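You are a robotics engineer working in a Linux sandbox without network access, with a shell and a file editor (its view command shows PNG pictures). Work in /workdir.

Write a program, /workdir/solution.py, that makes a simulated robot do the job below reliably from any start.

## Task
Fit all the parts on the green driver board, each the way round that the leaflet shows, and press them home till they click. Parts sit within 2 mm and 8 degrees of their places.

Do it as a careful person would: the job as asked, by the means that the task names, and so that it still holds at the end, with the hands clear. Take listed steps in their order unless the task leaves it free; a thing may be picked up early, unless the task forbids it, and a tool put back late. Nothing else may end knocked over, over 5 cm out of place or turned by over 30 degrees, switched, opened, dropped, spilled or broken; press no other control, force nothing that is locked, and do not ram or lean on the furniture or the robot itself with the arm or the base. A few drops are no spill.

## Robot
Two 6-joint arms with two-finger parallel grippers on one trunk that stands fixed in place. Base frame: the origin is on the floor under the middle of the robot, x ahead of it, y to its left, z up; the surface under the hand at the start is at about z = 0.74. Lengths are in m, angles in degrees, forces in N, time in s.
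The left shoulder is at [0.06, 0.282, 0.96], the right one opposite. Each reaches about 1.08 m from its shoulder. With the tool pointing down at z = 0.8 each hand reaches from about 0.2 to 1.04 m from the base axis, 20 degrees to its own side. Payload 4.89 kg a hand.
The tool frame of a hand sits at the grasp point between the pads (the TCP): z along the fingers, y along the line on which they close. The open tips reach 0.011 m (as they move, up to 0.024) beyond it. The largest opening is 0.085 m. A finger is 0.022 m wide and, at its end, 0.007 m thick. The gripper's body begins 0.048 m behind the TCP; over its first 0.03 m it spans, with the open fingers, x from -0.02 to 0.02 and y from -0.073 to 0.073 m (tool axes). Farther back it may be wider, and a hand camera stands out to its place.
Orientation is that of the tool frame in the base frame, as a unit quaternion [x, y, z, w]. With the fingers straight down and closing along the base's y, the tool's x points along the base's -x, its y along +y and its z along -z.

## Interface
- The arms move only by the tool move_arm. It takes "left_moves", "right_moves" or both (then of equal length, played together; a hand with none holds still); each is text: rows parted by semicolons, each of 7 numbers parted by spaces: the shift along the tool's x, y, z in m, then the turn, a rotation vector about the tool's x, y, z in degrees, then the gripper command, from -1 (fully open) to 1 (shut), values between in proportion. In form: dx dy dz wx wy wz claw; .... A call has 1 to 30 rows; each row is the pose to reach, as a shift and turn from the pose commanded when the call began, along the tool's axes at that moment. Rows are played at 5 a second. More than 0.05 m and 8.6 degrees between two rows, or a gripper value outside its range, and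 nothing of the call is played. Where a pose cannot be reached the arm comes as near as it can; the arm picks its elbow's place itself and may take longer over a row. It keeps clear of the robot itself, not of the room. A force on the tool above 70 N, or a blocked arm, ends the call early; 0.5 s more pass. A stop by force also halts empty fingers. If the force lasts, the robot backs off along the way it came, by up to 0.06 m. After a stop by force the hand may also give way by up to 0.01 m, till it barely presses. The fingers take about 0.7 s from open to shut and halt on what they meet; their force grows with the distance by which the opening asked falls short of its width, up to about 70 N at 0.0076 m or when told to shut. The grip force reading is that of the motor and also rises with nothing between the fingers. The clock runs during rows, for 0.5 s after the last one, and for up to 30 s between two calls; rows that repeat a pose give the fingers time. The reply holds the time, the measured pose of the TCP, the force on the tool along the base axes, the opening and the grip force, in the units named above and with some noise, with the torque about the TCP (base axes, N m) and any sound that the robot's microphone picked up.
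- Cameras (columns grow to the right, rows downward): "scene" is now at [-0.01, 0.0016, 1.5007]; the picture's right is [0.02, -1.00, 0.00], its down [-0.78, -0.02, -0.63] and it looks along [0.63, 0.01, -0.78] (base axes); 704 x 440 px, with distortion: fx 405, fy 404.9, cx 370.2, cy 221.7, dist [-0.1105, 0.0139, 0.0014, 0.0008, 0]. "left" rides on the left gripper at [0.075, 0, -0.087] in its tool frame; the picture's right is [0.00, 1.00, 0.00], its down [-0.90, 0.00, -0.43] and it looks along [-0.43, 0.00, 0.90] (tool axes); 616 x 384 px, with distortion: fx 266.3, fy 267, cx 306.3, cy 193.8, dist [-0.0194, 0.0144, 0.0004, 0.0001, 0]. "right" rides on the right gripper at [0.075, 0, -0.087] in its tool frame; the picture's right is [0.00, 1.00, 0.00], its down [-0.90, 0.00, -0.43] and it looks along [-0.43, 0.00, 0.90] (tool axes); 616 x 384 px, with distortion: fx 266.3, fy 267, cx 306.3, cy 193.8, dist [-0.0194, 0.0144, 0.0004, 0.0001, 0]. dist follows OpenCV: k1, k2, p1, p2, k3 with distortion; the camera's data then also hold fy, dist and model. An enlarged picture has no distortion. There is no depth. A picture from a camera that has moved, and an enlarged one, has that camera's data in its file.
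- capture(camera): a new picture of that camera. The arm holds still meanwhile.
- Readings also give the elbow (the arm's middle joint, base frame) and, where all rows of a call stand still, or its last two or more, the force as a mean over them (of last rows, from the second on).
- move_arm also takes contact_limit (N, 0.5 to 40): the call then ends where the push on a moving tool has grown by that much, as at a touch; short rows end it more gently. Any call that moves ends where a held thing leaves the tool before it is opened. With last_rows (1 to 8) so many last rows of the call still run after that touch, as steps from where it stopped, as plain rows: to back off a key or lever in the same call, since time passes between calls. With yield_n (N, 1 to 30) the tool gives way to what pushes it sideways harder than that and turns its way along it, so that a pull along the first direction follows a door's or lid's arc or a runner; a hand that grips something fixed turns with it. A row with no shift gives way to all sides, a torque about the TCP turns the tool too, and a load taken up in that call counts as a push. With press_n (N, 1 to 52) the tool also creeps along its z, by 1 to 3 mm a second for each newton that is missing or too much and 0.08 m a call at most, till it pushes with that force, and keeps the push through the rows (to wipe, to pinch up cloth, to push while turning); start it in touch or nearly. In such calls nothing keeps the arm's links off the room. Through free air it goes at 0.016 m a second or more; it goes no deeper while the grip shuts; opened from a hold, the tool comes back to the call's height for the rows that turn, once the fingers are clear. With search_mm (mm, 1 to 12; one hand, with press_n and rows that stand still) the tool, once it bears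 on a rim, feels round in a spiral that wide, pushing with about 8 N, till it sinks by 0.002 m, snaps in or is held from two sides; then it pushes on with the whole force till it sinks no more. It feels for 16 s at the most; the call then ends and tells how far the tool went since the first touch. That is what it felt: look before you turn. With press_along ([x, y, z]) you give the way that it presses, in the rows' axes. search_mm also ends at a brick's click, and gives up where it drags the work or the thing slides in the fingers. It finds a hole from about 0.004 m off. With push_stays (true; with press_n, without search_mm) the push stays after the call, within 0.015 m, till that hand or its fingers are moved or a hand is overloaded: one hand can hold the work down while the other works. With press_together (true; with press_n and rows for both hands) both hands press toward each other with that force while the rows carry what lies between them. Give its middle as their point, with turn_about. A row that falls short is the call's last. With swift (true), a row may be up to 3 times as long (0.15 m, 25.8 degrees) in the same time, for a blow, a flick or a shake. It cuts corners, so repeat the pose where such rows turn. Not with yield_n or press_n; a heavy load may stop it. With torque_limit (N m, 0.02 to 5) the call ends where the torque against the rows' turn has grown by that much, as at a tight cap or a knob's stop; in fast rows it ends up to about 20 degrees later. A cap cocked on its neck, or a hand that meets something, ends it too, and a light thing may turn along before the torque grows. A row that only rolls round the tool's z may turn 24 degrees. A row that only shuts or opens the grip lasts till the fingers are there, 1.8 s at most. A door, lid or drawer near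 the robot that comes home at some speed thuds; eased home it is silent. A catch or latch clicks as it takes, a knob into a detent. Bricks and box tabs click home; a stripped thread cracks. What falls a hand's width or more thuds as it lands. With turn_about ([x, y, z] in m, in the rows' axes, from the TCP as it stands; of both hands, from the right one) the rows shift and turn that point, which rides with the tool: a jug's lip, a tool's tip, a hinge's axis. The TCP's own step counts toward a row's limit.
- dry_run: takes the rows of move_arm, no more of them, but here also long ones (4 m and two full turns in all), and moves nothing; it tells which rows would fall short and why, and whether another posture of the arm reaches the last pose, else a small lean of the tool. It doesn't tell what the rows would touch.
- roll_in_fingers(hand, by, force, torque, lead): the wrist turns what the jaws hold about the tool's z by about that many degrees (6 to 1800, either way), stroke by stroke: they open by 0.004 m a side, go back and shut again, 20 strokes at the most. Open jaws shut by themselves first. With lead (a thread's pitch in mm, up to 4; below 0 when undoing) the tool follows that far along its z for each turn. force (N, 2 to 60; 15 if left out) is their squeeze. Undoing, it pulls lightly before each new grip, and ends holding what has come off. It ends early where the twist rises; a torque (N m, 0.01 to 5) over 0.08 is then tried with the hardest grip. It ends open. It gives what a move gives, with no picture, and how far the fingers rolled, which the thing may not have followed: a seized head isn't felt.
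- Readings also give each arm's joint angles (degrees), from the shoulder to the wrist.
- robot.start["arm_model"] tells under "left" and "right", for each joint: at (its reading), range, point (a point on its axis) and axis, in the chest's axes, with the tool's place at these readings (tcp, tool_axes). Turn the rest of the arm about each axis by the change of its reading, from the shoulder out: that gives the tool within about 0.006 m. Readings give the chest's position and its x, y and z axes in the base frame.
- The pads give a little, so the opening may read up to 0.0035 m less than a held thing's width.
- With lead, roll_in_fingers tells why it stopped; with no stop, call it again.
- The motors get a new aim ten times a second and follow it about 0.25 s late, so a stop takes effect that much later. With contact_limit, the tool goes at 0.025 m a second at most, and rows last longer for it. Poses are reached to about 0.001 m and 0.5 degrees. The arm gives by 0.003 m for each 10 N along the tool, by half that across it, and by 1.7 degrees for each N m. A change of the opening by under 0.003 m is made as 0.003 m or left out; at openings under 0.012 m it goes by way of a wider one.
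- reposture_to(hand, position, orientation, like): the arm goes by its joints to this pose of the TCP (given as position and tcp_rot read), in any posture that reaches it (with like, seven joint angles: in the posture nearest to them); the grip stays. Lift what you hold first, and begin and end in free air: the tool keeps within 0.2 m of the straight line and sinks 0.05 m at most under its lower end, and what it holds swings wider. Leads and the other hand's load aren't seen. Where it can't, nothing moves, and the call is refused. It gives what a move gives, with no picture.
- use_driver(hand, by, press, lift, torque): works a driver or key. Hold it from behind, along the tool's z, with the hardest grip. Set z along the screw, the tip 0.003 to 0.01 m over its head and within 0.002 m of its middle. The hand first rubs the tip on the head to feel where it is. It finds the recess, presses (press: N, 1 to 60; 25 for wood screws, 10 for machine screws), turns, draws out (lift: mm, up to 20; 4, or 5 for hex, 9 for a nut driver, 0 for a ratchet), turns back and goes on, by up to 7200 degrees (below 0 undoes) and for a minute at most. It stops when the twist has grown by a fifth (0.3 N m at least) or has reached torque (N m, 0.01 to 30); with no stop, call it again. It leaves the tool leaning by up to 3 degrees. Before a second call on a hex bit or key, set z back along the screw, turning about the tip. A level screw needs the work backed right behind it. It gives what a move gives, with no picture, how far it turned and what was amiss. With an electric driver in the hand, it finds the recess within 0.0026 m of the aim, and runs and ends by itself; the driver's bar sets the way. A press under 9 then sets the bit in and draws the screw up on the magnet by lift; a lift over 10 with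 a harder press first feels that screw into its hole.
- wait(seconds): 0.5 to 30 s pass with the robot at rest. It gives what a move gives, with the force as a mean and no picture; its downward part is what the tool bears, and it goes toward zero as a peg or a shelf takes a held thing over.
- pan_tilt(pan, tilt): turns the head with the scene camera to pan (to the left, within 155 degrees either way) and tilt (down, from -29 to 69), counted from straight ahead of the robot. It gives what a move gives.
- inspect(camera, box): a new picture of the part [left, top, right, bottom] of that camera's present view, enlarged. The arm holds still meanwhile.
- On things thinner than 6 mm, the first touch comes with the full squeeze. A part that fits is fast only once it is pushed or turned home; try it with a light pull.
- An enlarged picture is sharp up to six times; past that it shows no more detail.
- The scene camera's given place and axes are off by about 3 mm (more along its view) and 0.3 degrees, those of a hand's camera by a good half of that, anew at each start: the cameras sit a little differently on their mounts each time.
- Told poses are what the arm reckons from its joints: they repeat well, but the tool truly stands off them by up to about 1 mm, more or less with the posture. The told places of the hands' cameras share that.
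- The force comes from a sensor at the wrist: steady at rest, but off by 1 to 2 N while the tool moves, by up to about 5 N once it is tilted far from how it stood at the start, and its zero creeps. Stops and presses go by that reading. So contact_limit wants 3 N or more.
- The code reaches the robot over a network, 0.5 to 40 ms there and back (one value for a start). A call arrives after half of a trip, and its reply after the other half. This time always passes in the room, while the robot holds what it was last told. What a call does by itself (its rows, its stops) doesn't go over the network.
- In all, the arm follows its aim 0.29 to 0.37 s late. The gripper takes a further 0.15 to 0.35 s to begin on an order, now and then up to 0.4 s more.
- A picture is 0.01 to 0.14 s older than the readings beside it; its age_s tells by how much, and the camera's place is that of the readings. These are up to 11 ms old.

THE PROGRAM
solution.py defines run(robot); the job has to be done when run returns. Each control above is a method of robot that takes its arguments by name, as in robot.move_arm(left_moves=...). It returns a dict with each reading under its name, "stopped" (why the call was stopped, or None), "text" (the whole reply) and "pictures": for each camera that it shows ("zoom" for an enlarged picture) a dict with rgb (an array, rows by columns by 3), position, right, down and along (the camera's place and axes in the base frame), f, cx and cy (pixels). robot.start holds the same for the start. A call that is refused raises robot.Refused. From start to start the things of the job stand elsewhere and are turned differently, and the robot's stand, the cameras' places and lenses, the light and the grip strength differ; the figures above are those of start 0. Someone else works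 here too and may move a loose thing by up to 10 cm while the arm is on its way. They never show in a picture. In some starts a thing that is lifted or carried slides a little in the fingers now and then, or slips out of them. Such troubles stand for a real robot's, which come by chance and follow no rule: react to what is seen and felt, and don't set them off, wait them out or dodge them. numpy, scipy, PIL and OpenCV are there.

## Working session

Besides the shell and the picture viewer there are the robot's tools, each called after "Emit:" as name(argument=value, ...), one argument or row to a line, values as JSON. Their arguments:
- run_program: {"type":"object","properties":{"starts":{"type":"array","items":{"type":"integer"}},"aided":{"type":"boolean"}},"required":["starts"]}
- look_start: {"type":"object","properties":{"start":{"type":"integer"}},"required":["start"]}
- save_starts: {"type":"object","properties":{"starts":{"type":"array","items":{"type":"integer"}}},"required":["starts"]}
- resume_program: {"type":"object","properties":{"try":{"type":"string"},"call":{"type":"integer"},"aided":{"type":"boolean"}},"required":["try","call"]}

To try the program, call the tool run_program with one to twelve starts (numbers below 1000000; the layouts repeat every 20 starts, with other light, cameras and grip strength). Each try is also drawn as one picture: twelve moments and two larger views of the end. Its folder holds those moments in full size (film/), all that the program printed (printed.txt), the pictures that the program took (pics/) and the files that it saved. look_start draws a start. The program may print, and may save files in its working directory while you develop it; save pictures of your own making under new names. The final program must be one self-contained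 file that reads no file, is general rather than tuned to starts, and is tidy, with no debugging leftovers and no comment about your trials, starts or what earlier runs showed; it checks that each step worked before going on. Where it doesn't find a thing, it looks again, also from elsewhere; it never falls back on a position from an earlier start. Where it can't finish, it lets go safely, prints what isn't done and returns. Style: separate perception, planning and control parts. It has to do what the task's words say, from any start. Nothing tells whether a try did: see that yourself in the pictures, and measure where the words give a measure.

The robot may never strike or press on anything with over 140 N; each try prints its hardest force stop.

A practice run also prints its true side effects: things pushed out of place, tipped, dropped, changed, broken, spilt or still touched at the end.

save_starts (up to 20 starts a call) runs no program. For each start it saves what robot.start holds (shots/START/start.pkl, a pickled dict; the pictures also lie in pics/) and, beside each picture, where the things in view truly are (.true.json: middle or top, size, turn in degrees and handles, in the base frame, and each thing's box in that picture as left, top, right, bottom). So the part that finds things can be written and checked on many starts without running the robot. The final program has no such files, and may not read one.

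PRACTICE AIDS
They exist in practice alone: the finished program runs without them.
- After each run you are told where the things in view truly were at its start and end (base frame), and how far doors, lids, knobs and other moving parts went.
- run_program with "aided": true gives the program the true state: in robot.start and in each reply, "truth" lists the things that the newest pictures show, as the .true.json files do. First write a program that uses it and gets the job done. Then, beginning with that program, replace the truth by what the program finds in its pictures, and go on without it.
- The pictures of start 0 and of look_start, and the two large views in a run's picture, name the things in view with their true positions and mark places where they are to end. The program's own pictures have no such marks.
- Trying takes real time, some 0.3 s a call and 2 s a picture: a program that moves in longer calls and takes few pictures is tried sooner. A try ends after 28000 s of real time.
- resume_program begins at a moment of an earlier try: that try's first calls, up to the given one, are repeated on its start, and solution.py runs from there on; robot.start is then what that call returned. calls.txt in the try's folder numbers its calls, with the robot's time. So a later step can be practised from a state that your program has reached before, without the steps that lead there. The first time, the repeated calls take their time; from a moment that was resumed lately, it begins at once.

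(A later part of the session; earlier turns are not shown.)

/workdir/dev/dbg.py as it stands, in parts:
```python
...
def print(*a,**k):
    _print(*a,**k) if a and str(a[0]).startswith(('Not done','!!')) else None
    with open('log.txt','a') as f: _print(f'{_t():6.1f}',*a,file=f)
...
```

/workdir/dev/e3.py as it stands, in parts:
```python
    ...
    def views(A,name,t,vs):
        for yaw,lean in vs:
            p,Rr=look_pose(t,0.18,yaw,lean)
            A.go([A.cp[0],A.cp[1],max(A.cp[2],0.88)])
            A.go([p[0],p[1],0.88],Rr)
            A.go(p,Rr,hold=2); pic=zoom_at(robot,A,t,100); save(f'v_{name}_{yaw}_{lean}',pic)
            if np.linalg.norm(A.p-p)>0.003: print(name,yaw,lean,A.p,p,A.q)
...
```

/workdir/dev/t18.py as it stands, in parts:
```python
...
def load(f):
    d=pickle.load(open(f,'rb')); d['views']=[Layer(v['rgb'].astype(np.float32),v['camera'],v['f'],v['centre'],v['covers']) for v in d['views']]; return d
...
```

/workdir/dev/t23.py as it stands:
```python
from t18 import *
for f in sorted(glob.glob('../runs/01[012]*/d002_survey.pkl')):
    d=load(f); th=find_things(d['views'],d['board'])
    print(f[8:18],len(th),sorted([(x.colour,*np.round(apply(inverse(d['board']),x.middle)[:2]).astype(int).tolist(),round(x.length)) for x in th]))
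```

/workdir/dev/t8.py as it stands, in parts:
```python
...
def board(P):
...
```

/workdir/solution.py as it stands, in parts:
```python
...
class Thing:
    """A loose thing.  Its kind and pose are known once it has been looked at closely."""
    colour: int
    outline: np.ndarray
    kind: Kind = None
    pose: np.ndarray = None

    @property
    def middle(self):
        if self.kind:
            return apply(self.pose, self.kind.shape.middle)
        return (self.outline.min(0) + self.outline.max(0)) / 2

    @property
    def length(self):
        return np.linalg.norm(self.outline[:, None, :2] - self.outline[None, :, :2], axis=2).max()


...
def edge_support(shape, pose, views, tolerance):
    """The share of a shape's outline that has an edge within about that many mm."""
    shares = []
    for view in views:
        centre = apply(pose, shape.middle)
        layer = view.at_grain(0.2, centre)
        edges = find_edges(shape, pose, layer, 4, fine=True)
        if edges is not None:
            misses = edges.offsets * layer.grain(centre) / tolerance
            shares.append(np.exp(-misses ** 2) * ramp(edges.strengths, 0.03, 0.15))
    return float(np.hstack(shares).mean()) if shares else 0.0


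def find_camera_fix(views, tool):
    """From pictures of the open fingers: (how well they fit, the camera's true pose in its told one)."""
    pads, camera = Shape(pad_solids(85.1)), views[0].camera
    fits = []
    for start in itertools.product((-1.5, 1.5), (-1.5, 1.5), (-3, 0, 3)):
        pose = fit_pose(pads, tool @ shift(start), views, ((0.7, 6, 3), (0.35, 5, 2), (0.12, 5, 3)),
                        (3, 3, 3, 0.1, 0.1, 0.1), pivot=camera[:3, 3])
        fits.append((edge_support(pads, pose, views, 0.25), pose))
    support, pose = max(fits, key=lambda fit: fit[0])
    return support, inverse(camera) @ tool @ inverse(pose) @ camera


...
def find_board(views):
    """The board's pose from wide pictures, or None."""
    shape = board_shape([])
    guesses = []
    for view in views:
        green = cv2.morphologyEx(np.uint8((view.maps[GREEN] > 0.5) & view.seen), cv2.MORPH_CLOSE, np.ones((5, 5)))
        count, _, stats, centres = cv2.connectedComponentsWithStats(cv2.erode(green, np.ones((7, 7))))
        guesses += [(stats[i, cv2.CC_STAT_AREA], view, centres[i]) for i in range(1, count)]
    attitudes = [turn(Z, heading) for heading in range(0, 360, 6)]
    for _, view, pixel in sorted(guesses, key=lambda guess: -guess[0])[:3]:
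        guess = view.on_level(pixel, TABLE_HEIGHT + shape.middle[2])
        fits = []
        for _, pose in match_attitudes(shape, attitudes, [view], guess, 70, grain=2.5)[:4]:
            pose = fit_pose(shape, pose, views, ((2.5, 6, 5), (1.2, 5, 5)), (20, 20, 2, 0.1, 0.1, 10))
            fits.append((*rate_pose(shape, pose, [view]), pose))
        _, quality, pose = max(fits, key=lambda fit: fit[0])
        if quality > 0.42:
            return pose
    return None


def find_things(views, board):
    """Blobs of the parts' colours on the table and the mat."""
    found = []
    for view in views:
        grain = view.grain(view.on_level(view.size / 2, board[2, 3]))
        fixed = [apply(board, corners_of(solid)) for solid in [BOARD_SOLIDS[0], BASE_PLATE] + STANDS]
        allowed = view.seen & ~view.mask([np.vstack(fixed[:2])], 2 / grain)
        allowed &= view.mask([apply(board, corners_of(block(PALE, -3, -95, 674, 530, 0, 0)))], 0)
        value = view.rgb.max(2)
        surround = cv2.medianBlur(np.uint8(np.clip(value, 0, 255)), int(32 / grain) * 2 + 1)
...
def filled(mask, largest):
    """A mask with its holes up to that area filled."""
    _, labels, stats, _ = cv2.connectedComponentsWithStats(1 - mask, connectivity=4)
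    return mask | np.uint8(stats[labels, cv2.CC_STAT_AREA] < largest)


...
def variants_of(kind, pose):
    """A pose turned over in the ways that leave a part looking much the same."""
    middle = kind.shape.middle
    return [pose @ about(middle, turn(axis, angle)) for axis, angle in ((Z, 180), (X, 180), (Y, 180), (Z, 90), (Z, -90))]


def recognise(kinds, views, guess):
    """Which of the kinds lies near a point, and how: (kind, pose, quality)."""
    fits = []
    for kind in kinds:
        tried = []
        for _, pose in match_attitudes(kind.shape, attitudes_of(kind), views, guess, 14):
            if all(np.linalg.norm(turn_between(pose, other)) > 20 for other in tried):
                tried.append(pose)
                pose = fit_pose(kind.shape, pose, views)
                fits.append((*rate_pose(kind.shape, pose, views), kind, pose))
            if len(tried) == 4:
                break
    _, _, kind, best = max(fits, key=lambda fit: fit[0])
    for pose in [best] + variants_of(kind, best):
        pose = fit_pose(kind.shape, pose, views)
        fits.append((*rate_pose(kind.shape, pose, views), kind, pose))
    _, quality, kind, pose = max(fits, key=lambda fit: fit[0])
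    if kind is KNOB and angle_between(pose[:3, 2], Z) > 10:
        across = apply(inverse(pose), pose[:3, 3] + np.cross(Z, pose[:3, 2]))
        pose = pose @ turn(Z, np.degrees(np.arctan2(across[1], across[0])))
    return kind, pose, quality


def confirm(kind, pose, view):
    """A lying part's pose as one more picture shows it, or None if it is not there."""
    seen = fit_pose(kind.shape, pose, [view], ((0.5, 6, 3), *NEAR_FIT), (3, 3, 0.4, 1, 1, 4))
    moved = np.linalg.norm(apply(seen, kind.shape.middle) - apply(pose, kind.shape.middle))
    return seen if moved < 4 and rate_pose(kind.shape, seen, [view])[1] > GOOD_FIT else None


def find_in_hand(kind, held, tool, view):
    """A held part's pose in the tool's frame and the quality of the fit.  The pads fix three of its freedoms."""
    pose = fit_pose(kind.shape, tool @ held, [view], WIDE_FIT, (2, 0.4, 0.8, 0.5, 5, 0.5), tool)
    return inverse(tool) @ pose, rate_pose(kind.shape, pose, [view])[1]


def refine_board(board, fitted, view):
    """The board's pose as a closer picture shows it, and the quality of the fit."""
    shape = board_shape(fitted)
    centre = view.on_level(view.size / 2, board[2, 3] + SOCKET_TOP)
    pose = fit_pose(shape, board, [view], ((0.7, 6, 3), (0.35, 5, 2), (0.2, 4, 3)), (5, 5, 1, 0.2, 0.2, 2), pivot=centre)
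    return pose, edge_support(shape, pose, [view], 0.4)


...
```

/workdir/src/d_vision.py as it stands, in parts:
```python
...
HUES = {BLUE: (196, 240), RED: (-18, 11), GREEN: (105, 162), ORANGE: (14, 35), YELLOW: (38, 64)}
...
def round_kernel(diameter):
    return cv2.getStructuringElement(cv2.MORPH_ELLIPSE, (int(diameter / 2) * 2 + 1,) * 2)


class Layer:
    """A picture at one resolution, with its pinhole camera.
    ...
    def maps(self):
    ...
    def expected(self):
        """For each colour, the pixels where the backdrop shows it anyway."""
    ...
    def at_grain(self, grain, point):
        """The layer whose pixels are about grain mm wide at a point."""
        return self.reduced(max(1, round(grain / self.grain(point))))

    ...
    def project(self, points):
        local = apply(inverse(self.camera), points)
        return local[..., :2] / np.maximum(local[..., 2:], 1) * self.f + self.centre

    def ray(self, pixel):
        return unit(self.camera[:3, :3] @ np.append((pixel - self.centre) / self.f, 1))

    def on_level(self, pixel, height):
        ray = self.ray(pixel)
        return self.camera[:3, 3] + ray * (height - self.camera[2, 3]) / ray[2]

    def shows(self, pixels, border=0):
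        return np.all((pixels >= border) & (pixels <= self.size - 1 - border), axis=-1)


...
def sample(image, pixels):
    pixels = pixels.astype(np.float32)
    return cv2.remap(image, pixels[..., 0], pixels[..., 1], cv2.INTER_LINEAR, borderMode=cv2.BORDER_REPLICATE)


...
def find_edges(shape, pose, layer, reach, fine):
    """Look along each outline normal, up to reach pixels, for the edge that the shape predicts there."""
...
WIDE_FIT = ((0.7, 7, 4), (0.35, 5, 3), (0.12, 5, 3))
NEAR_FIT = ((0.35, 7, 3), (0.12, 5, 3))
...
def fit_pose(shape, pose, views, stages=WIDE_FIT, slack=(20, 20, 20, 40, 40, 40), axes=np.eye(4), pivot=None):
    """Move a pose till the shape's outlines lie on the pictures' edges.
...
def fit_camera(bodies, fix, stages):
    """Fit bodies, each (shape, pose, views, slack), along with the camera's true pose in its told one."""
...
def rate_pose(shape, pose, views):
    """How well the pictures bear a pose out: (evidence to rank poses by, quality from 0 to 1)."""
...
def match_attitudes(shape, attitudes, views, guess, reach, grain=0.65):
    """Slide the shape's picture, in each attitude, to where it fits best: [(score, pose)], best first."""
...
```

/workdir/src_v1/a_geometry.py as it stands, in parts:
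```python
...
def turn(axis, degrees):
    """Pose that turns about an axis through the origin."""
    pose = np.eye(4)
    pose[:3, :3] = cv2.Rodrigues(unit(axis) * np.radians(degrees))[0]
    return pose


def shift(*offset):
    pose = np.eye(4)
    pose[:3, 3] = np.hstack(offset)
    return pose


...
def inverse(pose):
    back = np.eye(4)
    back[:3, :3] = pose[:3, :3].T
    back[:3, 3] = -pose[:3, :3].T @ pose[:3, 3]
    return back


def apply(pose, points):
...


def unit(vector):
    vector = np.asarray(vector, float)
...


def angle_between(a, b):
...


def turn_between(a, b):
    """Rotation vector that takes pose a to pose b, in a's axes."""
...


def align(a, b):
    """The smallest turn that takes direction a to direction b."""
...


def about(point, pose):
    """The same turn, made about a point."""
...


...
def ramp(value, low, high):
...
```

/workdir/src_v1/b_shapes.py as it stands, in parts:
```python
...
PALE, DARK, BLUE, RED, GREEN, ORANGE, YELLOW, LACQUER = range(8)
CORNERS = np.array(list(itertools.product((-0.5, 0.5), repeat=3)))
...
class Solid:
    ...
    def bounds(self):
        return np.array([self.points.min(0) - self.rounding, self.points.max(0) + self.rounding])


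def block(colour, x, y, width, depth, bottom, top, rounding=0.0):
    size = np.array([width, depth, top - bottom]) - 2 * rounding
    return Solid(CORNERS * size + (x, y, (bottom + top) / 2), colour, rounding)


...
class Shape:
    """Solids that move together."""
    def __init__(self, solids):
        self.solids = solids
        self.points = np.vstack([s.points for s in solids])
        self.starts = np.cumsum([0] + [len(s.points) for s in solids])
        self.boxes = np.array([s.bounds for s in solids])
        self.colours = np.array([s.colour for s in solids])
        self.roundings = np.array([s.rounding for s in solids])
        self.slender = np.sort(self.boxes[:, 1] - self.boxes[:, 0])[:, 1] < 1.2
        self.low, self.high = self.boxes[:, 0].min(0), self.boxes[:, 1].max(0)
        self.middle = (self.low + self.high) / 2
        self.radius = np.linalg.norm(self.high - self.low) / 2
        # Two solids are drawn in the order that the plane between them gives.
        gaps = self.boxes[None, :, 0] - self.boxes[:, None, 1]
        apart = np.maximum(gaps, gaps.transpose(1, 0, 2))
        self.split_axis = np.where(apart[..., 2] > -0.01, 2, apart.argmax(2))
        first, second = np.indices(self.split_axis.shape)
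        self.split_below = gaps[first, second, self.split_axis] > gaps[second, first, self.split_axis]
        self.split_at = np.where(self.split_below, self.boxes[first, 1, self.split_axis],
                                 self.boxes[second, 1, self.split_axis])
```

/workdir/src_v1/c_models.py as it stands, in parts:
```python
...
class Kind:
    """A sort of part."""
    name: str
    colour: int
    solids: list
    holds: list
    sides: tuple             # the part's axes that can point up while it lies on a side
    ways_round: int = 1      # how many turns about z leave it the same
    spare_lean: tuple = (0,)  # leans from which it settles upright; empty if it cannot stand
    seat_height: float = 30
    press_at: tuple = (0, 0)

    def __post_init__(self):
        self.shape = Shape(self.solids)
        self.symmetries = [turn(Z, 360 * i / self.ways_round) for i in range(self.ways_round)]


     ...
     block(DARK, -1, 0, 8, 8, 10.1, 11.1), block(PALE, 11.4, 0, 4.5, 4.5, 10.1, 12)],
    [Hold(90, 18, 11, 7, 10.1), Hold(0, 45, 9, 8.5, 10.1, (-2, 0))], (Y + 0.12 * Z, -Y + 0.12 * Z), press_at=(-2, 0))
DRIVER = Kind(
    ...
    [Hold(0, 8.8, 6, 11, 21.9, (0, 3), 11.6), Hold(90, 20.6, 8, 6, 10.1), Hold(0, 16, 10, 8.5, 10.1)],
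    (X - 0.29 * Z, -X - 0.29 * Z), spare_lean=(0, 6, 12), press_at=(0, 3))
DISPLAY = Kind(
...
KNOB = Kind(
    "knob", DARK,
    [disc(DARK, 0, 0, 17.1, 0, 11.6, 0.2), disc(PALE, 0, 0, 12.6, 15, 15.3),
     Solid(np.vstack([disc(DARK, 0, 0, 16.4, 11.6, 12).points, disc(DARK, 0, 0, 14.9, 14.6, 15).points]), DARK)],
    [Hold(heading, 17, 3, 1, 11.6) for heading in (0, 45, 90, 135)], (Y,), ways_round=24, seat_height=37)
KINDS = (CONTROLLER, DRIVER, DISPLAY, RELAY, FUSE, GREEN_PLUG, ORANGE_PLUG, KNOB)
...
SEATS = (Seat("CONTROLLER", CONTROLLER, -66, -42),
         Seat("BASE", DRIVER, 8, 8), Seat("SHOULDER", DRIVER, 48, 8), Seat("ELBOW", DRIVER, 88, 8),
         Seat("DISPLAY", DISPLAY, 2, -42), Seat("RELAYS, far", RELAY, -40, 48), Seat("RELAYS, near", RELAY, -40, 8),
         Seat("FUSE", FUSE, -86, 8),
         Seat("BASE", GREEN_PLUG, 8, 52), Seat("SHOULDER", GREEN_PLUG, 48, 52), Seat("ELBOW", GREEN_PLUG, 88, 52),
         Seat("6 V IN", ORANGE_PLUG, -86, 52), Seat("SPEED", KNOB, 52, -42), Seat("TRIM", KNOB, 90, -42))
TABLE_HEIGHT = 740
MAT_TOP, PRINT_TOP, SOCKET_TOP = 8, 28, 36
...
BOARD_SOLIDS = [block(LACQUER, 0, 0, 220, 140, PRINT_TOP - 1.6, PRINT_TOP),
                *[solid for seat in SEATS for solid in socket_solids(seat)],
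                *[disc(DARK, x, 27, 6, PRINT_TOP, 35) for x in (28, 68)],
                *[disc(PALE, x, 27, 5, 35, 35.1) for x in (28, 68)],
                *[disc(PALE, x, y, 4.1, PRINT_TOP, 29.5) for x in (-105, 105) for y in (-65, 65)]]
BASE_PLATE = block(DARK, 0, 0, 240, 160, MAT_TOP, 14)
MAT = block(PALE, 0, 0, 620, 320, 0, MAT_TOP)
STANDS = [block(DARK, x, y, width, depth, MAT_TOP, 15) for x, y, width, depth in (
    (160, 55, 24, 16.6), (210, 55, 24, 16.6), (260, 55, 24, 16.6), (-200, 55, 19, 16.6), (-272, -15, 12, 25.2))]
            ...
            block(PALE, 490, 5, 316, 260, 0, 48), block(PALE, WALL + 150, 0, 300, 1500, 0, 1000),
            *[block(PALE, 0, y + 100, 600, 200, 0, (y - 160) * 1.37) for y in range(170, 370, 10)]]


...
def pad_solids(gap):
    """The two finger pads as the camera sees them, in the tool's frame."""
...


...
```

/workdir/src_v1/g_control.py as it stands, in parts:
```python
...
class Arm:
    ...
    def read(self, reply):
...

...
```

View /workdir/tmp/a.png

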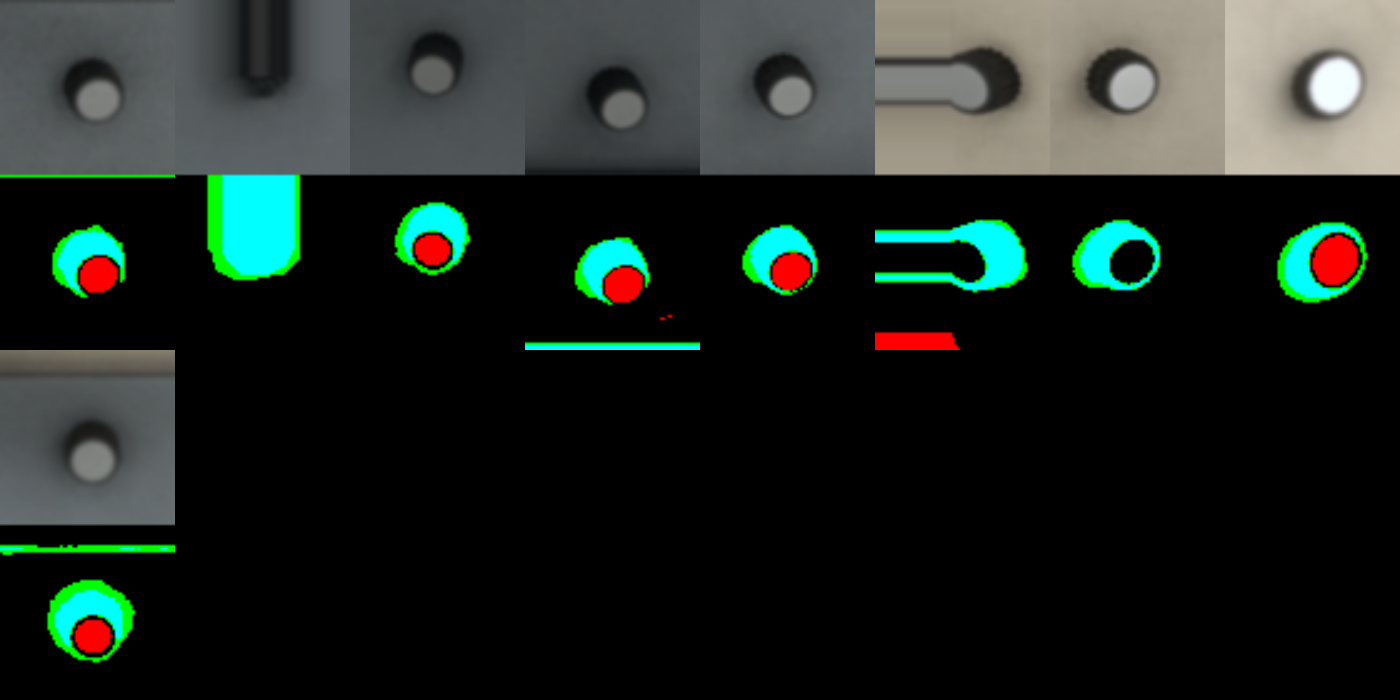

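```bash
cd /workdir; cat > src/e_scene.py <<'E'


# ======================================================================================
# Perception: the camera, the board and the parts
# ======================================================================================

GOOD_FIT = 0.3


@dataclass(eq=False)
class Thing:
    """A loose thing.  Its kind and pose are known once it has been looked at closely."""
    colour: int
    outline: np.ndarray
    kind: Kind = None
    pose: np.ndarray = None

    @classmethod
    def part(cls, kind, pose):
        return cls(kind.colour, apply(pose, kind.shape.points), kind, pose)

    @property
    def middle(self):
        if self.kind:
            return apply(self.pose, self.kind.shape.middle)
        return (self.outline.min(0) + self.outline.max(0)) / 2

    @property
    def length(self):
        return np.linalg.norm(self.outline[:, None, :2] - self.outline[None, :, :2], axis=2).max()

    def distance(self, other):
        return np.linalg.norm((self.middle - other.middle)[:2])


def edge_support(shape, pose, views, tolerance):
    """The share of a shape's outline that has an edge within about that many mm."""
    shares = []
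    for view in views:
        centre = apply(pose, shape.middle)
        layer = view.at_grain(0.2, centre)
        edges = find_edges(shape, pose, layer, 4, fine=True)
        if edges is not None:
            misses = edges.offsets * layer.grain(centre) / tolerance
            shares.append(np.exp(-misses ** 2) * ramp(edges.strengths, 0.03, 0.15))
    return float(np.hstack(shares).mean()) if shares else 0.0


def find_camera_fix(views, tool):
    """From pictures of the open fingers: (how well they fit, the camera's true pose in its told one)."""
    pads, camera = Shape(pad_solids(85.1)), views[0].camera
    fits = []
    for start in itertools.product((-1.5, 1.5), (-1.5, 1.5), (-3, 0, 3)):
        pose = fit_pose(pads, tool @ shift(start), views, ((0.7, 6, 3), (0.35, 5, 2), (0.12, 5, 3)),
                        (3, 3, 3, 0.1, 0.1, 0.1), pivot=camera[:3, 3])
        fits.append((edge_support(pads, pose, views, 0.25), pose))
    support, pose = max(fits, key=lambda fit: fit[0])
    return support, inverse(camera) @ tool @ inverse(pose) @ camera


def calibrate(fix, tool, finger_views, board, board_views):
    """From a first fix and pictures of the board from all round: (camera's fix, fingers' offset, board's pose)."""
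    bodies = [(Shape(pad_solids(85.1)), tool, finger_views, (1.5, 1.5, 0.4, 0.02, 0.02, 0.02)),
              (board_shape([]), board, board_views, (10, 10, 0.03, 0.02, 0.02, 3))]
    fix, (fingers, board) = fit_camera(bodies, fix, ((0.8, 7, 4), (0.4, 5, 3), (0.25, 4, 4)))
    return fix, shift((inverse(tool) @ fingers)[:2, 3], 0), board


def white_balance(view, board):
    """Gains that give the mat its usual colour in this picture."""
    points = apply(board, [(x, y, MAT_TOP) for x in range(-300, 300, 6) for y in range(-150, 150, 6)
                           if abs(x) > 135 or abs(y) > 95])
    pixels = view.project(points)
    pixels = pixels[view.shows(pixels)]
    if len(pixels) < 50:
        return np.ones(3, np.float32)
    grey = np.median(sample(view.rgb, pixels[None])[0], axis=0) + 1e-3
    return np.float32(grey[1] * np.array([0.94, 1, 1.02]) / grey)


def find_board(views):
    """The board's pose from wide pictures, or None."""
    shape = board_shape([])
    guesses = []
    for view in views:
        green = cv2.morphologyEx(np.uint8((view.maps[GREEN] > 0.5) & view.seen), cv2.MORPH_CLOSE, np.ones((5, 5)))
        count, _, stats, centres = cv2.connectedComponentsWithStats(cv2.erode(green, np.ones((7, 7))))
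        guesses += [(stats[i, cv2.CC_STAT_AREA], view, centres[i]) for i in range(1, count)]
    attitudes = [turn(Z, heading) for heading in range(0, 360, 6)]
    for _, view, pixel in sorted(guesses, key=lambda guess: -guess[0])[:3]:
        guess = view.on_level(pixel, TABLE_HEIGHT + shape.middle[2])
        fits = []
        for _, pose in match_attitudes(shape, attitudes, [view], guess, 70, grain=2.5)[:4]:
            pose = fit_pose(shape, pose, views, ((2.5, 6, 5), (1.2, 5, 5)), (20, 20, 2, 0.1, 0.1, 10))
            fits.append((*rate_pose(shape, pose, [view]), pose))
        _, quality, pose = max(fits, key=lambda fit: fit[0])
        if quality > 0.42:
            return pose
    return None


def refine_board(board, fitted, view):
    """The board's pose as a closer picture shows it, and the quality of the fit."""
    shape = board_shape(fitted)
    centre = view.on_level(view.size / 2, board[2, 3] + SOCKET_TOP)
    pose = fit_pose(shape, board, [view], ((0.7, 6, 3), (0.35, 5, 2), (0.2, 4, 3)), (5, 5, 0.03, 0.02, 0.02, 1),
                    pivot=centre)
    return pose, edge_support(shape, pose, [view], 0.4)


def floor_at(board, point):
    """Height of the mat or the table under a point."""
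    on_mat = np.all(np.abs(apply(inverse(board), point)[:2]) < MAT.bounds[1, :2])
    return board[2, 3] + MAT_TOP * on_mat


def filled(mask, largest):
    """A mask with its holes up to that area filled."""
    _, labels, stats, _ = cv2.connectedComponentsWithStats(1 - mask, connectivity=4)
    return mask | np.uint8(stats[labels, cv2.CC_STAT_AREA] < largest)


def blobs_of(mask):
    """Each connected region of a mask, with the pixels of its hull."""
    count, labels = cv2.connectedComponents(mask)
    regions = [labels == label for label in range(1, count)]
    return [(region, cv2.convexHull(cv2.findNonZero(np.uint8(region)))[:, 0]) for region in regions]


# Where loose parts may lie: on and round the mat, and on the table before it.
GROUNDS = (block(PALE, -3, -95, 674, 530, 0, 0), block(PALE, 0, -290, 900, 230, 0, 0))


def find_things(views, board):
    """Blobs of the parts' colours on the table and the mat."""
    found = []
    for view in views:
        grain = view.grain(view.on_level(view.size / 2, board[2, 3]))
        fixed = [apply(board, solid.corners) for solid in [BOARD_SOLIDS[0], BASE_PLATE] + STANDS]
        allowed = view.seen & ~view.mask([np.vstack(fixed[:2])], 2 / grain)
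        allowed &= view.mask([apply(board, ground.corners) for ground in GROUNDS], 0)
        value = view.rgb.max(2)
        surround = cv2.medianBlur(np.uint8(np.clip(value, 0, 255)), int(32 / grain) * 2 + 1)
        vivid = (view.maps[BLUE:YELLOW + 1].max(0) > 0.5) & (np.ptp(view.rgb, axis=2) > 0.13 * surround) & allowed
        dark = (value < 0.68 * surround) & allowed & ~view.mask(fixed[2:], 3 / grain)
        mask = cv2.morphologyEx(np.uint8(vivid | dark), cv2.MORPH_CLOSE, round_kernel(4 / grain))
        mask = cv2.morphologyEx(filled(mask, 300 / grain ** 2), cv2.MORPH_OPEN, round_kernel(4 / grain))
        for inside, pixels in blobs_of(mask):
            areas = {colour: (inside & vivid & (view.maps[colour] > 0.5)).sum() * grain ** 2 for colour in HUES}
            colour = max(areas, key=lambda c: areas[c] * (8 if c == RED else 1))
            if areas[colour] < (6 if colour == RED else 40):
                colour = DARK
            level = 9 + floor_at(board, view.on_level(pixels.mean(0), board[2, 3] + 12))
            thing = Thing(colour, np.array([view.on_level(pixel, level) for pixel in pixels]))
            cut = not (view.shows(pixels, 2).all() and view.seen[cv2.dilate(np.uint8(inside), None) > 0].all())
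            area = cv2.contourArea(pixels) * grain ** 2
            deep = (inside & (value < 0.55 * surround)).sum() * grain ** 2
            if thing.length < 90 and area > 50 and (colour != DARK or (area > 85 and deep > 20 and thing.length < 40)):
                found.append((cut, view.ray(pixels.mean(0))[2], thing))
    things = []
    for cut, _, thing in sorted(found, key=lambda entry: entry[:2]):
        if all(thing.distance(other) > (24 if cut else 15) for other in things):
            things.append(thing)
    return things


def find_strays(view, board, colour):
    """Patches of a colour on and next to the board where it has none of its own, the largest first."""
    level = board[2, 3] + SOCKET_TOP
    grain = view.grain(view.on_level(view.size / 2, level))
    mask = (view.maps[colour] > 0.5) & ~view.expected[colour] & view.seen
    mask &= view.mask([apply(board, solid.corners) for solid in (BOARD_SOLIDS[0], BASE_PLATE)], 12 / grain)
    mask = cv2.morphologyEx(np.uint8(mask), cv2.MORPH_OPEN, round_kernel((1 if colour == RED else 2) / grain))
    patches = [((inside & (mask > 0)).sum() * grain ** 2, pixels)
               for inside, pixels in blobs_of(cv2.morphologyEx(mask, cv2.MORPH_CLOSE, round_kernel(9 / grain)))]
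    things = [Thing(colour, np.array([view.on_level(pixel, level) for pixel in pixels]))
              for area, pixels in sorted(patches, key=lambda patch: -patch[0]) if area > (8 if colour == RED else 35)]
    return [thing for thing in things if thing.length < 60]


def attitudes_of(kind, leaning):
    """Ways in which a part may lie, flat or else leaning on something, each at several headings."""
    if leaning:
        ups = [unit(up) for up in itertools.product((-1, 0, 1), repeat=3) if np.abs(up).sum() == 2]
    else:
        ups = [Z, -Z, *kind.sides, *[up for up in (X, -X, Y, -Y) if all(up @ side < 0.9 for side in kind.sides)]]
    attitudes = []
    for index, up in enumerate(ups):
        if all(angle_between(apply(same, up), other) > 20 for same in kind.symmetries for other in ups[:index]):
            span = 360 / kind.ways_round if abs(up[2]) == 1 else 360
            attitudes += [turn(Z, heading) @ align(up, Z) for heading in np.arange(0, span, 15)]
    return attitudes


def variants_of(kind, pose):
    """A pose turned over in the ways that leave a part looking much the same."""
    turns = ((Z, 180), (X, 180), (Y, 180), (Z, 90), (Z, -90))
    return [pose @ about(kind.shape.middle, turn(axis, angle)) for axis, angle in turns]


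def recognise(kinds, views, guess):
    """Which of the kinds lies near a point, and how: (kind, pose, quality)."""
    fits = []

    def add_fit(kind, pose):
        pose = fit_pose(kind.shape, pose, views)
        fits.append((*rate_pose(kind.shape, pose, views), kind, pose))

    def best_fit():
        return max(fits, key=lambda fit: fit[0])[1:]

    for leaning in (False, True):
        for kind in kinds:
            tried = []
            for _, pose in match_attitudes(kind.shape, attitudes_of(kind, leaning), views, guess, 14):
                if len(tried) < 4 and all(np.linalg.norm(turn_between(pose, other)) > 20 for other in tried):
                    tried.append(pose)
                    add_fit(kind, pose)
        _, kind, best = best_fit()
        for pose in [best] + variants_of(kind, best):
            add_fit(kind, pose)
        if best_fit()[0] > 0.55:
            break
    quality, kind, pose = best_fit()
    if kind is KNOB and abs(pose[2, 2]) < 0.985:  # Any diameter of a knob will do for x: take the level one.
        across = pose[:3, :3].T @ np.cross(Z, pose[:3, 2])
        pose = pose @ turn(Z, np.degrees(np.arctan2(across[1], across[0])))
    return kind, pose, quality


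def settled(kind, pose, board):
    """A pose made exact, if it is about that of a part standing on the mat or the table."""
    floor = floor_at(board, pose[:3, 3])
    if angle_between(pose[:3, 2], Z) > 4 or abs(pose[2, 3] - floor) > 2.5:
        return pose
    pose = about(apply(pose, (0, 0, kind.shape.high[2])), align(pose[:3, 2], Z)) @ pose
    return shift(0, 0, floor - pose[2, 3]) @ pose


def confirm(kind, pose, view):
    """A lying part's pose as one more picture shows it, or None if it is not there."""
    seen = fit_pose(kind.shape, pose, [view], ((0.5, 6, 3), *NEAR_FIT), (3, 3, 0.05, 0.2, 0.2, 4))
    moved = np.linalg.norm(apply(seen, kind.shape.middle) - apply(pose, kind.shape.middle))
    return seen if moved < 4.5 and rate_pose(kind.shape, seen, [view])[1] > GOOD_FIT else None


def find_in_hand(kind, held, tool, view):
    """A held part's pose in the tool's frame and the quality of the fit.

    The pads fix three of its freedoms; that it has slid in the other three is believed only if it fits better.
    """
    def fit(start, slack, doubt):
        pose = fit_pose(kind.shape, tool @ start, [view], WIDE_FIT, slack, tool)
        quality = rate_pose(kind.shape, pose, [view])[1]
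        return quality - doubt, inverse(tool) @ pose, quality

    free = (2, 0.05, 1, 0.1, 6, 0.2)
    fits = [fit(held, (2, 0.05, 0.05, 0.1, 0.2, 0.2), 0), fit(held, free, 0.05)]
    if max(quality for *_, quality in fits) < 0.4:
        middle = apply(held, kind.shape.middle)
        fits += [fit(shift(x, 0, z) @ about(middle, turn(Y, angle)) @ held, free, 0.1)
                 for x, z in ((-3, 0), (3, 0), (0, 3)) for angle in (-15, 0, 15)]
    return max(fits, key=lambda fit: fit[0])[1:]
E
python - <<'E'
p='/workdir/src/b_shapes.py'; s=open(p).read()
s=s.replace('''        return np.array([self.points.min(0) - self.rounding, self.points.max(0) + self.rounding])
''','''        return np.array([self.points.min(0) - self.rounding, self.points.max(0) + self.rounding])

    @property
    def corners(self):
        low, high = self.bounds
        return (low + high) / 2 + CORNERS * (high - low)
''')
s=s.replace('''        self.radius = np.linalg.norm(self.high - self.low) / 2
''','''        self.radius = np.linalg.norm(self.high - self.low) / 2
        self.corners = np.vstack([s.corners for s in solids])
''')
s+='''
    def lowest(self, pose):
        """The least height of any of its points."""
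        return (apply(pose, self.points)[:, 2] - np.repeat(self.roundings, np.diff(self.starts))).min()
'''
open(p,'w').write(s)
p='/workdir/src/c_models.py'; s=open(p).read()
s=s.replace('''    seat_height: float = 30
    press_at: tuple = (0, 0)
''','''    seat_height: float = 30
    entry: float = 6         # how far over its seat it meets its socket
    crown: tuple = None      # the point to press it by, if that is not the middle of its top
''')
s=s.replace('''        self.symmetries = [turn''','''        self.crown = self.crown or (0, 0, self.shape.high[2])
        self.symmetries = [turn''')
s=s.replace("press_at=(-2, 0))","crown=(-2, 0, 11.1))").replace("press_at=(0, 3))","crown=(0, 3, 21.9))").replace("ways_round=24, seat_height=37)","ways_round=24, seat_height=37,\n    entry=8.3)")
s=s.replace('''            *[block(PALE, 0, y + 100, 600, 200, 0, (y - 160) * 1.37) for y in range(170, 370, 10)]]
''','''            *[block(PALE, 0, y + 100, 600 if y < 300 else 1400, 200, 0, (y - 160) * 1.37) for y in range(170, 370, 10)]]


def board_shape(fitted, around=()):
    """The board with the parts that are on it."""
    parts = [Solid(apply(seat.pose, solid.points), solid.colour, solid.rounding) for seat in fitted
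             for solid in seat.kind.solids if solid.bounds[1, 2] + seat.kind.seat_height > SOCKET_TOP + 0.1]
    return Shape([*BOARD_SOLIDS, *parts, *around])
''')
open(p,'w').write(s)
E
cd dev; python t23.py | cut -c1-130
cat > t25.py <<'E'
from t18 import *
lab=lambda *n:[SEATS[i] for i in n]
for f,fitted in (('010_start8/d089',lab(1,3,4,8,9,10,11,12)),('010_start8/d070',lab(1,3,4,8,9)),('010_start0/d075',lab(0,1,2,3,4,5,6,8,9)),('012_start3/d002',[]),('012_start2/d002',[]),('011_start5/d002',[])):
    d=load(f'../runs/{f}_survey.pkl')
    for v in d['views'][:2]:
        b,q=refine_board(d['board'],fitted,v); v=Layer(v.rgb,v.camera,v.f,v.centre,v.covers,(board_shape(fitted,[BASE_PLATE,*STANDS]),b))
        print(f,round(q,2),[(c,[(*np.round(apply(inverse(b),t.middle)[:2]).astype(int).tolist(),round(t.length)) for t in find_strays(v,b,c)]) for c in (DARK,BLUE,RED,GREEN,ORANGE,YELLOW) if find_strays(v,b,c)])
E
python t25.py
```

```text
010_start0 14 [(1, 100, -136, 19), (1, 105, -241, 21), (2, -220, 111, 32), (2, -202, -158, 47), (2, -160, 35, 27), (2, -111, -176,
010_start8 14 [(1, 75, -111, 18), (1, 216, -106, 18), (2, -287, -115, 40), (2, -281, 91, 32), (2, -170, 89, 28), (2, -128, -147, 4
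011_start2 14 [(1, 40, -203, 23), (1, 78, -124, 18), (2, -288, -131, 40), (2, -270, 121, 34), (2, -175, 18, 27), (2, -99, -118, 49
011_start3 14 [(1, 87, -267, 17), (1, 169, -144, 21), (2, -217, 129, 30), (2, -157, 85, 29), (2, -111, -210, 38), (2, 20, -140, 53
011_start5 14 [(1, 146, -107, 18), (1, 182, -204, 20), (2, -290, 50, 33), (2, -286, -106, 41), (2, -175, 83, 28), (2, 53, -135, 47
011_start8 14 [(1, 75, -110, 19), (1, 216, -106, 19), (2, -287, -116, 40), (2, -281, 92, 32), (2, -170, 89, 27), (2, -128, -147, 4
012_start2 14 [(1, 40, -202, 23), (1, 78, -123, 18), (2, -287, -131, 39), (2, -269, 121, 34), (2, -175, 18, 26), (2, -99, -118, 49
012_start3 14 [(1, 87, -267, 18), (1, 168, -145, 21), (2, -217, 129, 30), (2, -157, 85, 29), (2, -111, -210, 38), (2, 19, -140, 53
012_start8 14 [(1, 75, -111, 19), (1, 216, -106, 19), (2, -287, -116, 40), (2, -281, 92, 32), (2, -170, 89, 28), (2, -128, -147, 4
010_start8/d089 0.42 [(3, [(36, 41, 27)]), (4, [(-92, 44, 15)]), (5, [(32, 41, 24), (12, 8, 22)]), (6, [(-88, 23, 22), (38, 42, 14)])]
010_start8/d089 0.36 [(3, [(36, 39, 15), (6, 13, 12), (86, 10, 9)]), (4, [(-75, 44, 15)]), (5, [(6, 3, 11), (84, 5, 14)]), (6, [(-84, 23, 23), (30, 41, 22)])]
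010_start8/d070 0.46 [(1, [(-68, -42, 29)]), (3, [(35, 41, 27), (9, 12, 11)]), (5, [(33, 41, 24), (12, 8, 22)]), (6, [(-88, 24, 22), (39, 43, 19)])]
010_start8/d070 0.4 [(1, [(20, -32, 7), (95, -40, 13)]), (3, [(35, 38, 17), (84, 13, 17), (8, 12, 11)]), (5, [(4, 8, 21)]), (6, [(29, 40, 22)])]
010_start0/d075 0.5 [(2, [(-35, 36, 24), (-7, -43, 15)]), (3, [(11, 12, 13)]), (4, [(-36, 59, 19)]), (5, [(9, 9, 22)])]
010_start0/d075 0.34 [(3, [(7, 12, 11), (50, 12, 11), (90, 12, 10)]), (4, [(-41, 57, 14)]), (5, [(8, 8, 23), (46, 3, 17), (85, 2, 12)])]
012_start3/d002 0.38 []
012_start3/d002 0.33 []
012_start2/d002 0.28 [(1, [(-67, -42, 24)])]
012_start2/d002 0.43 []
011_start5/d002 0.34 [(1, [(-66, -42, 21)])]
011_start5/d002 0.3 []
```

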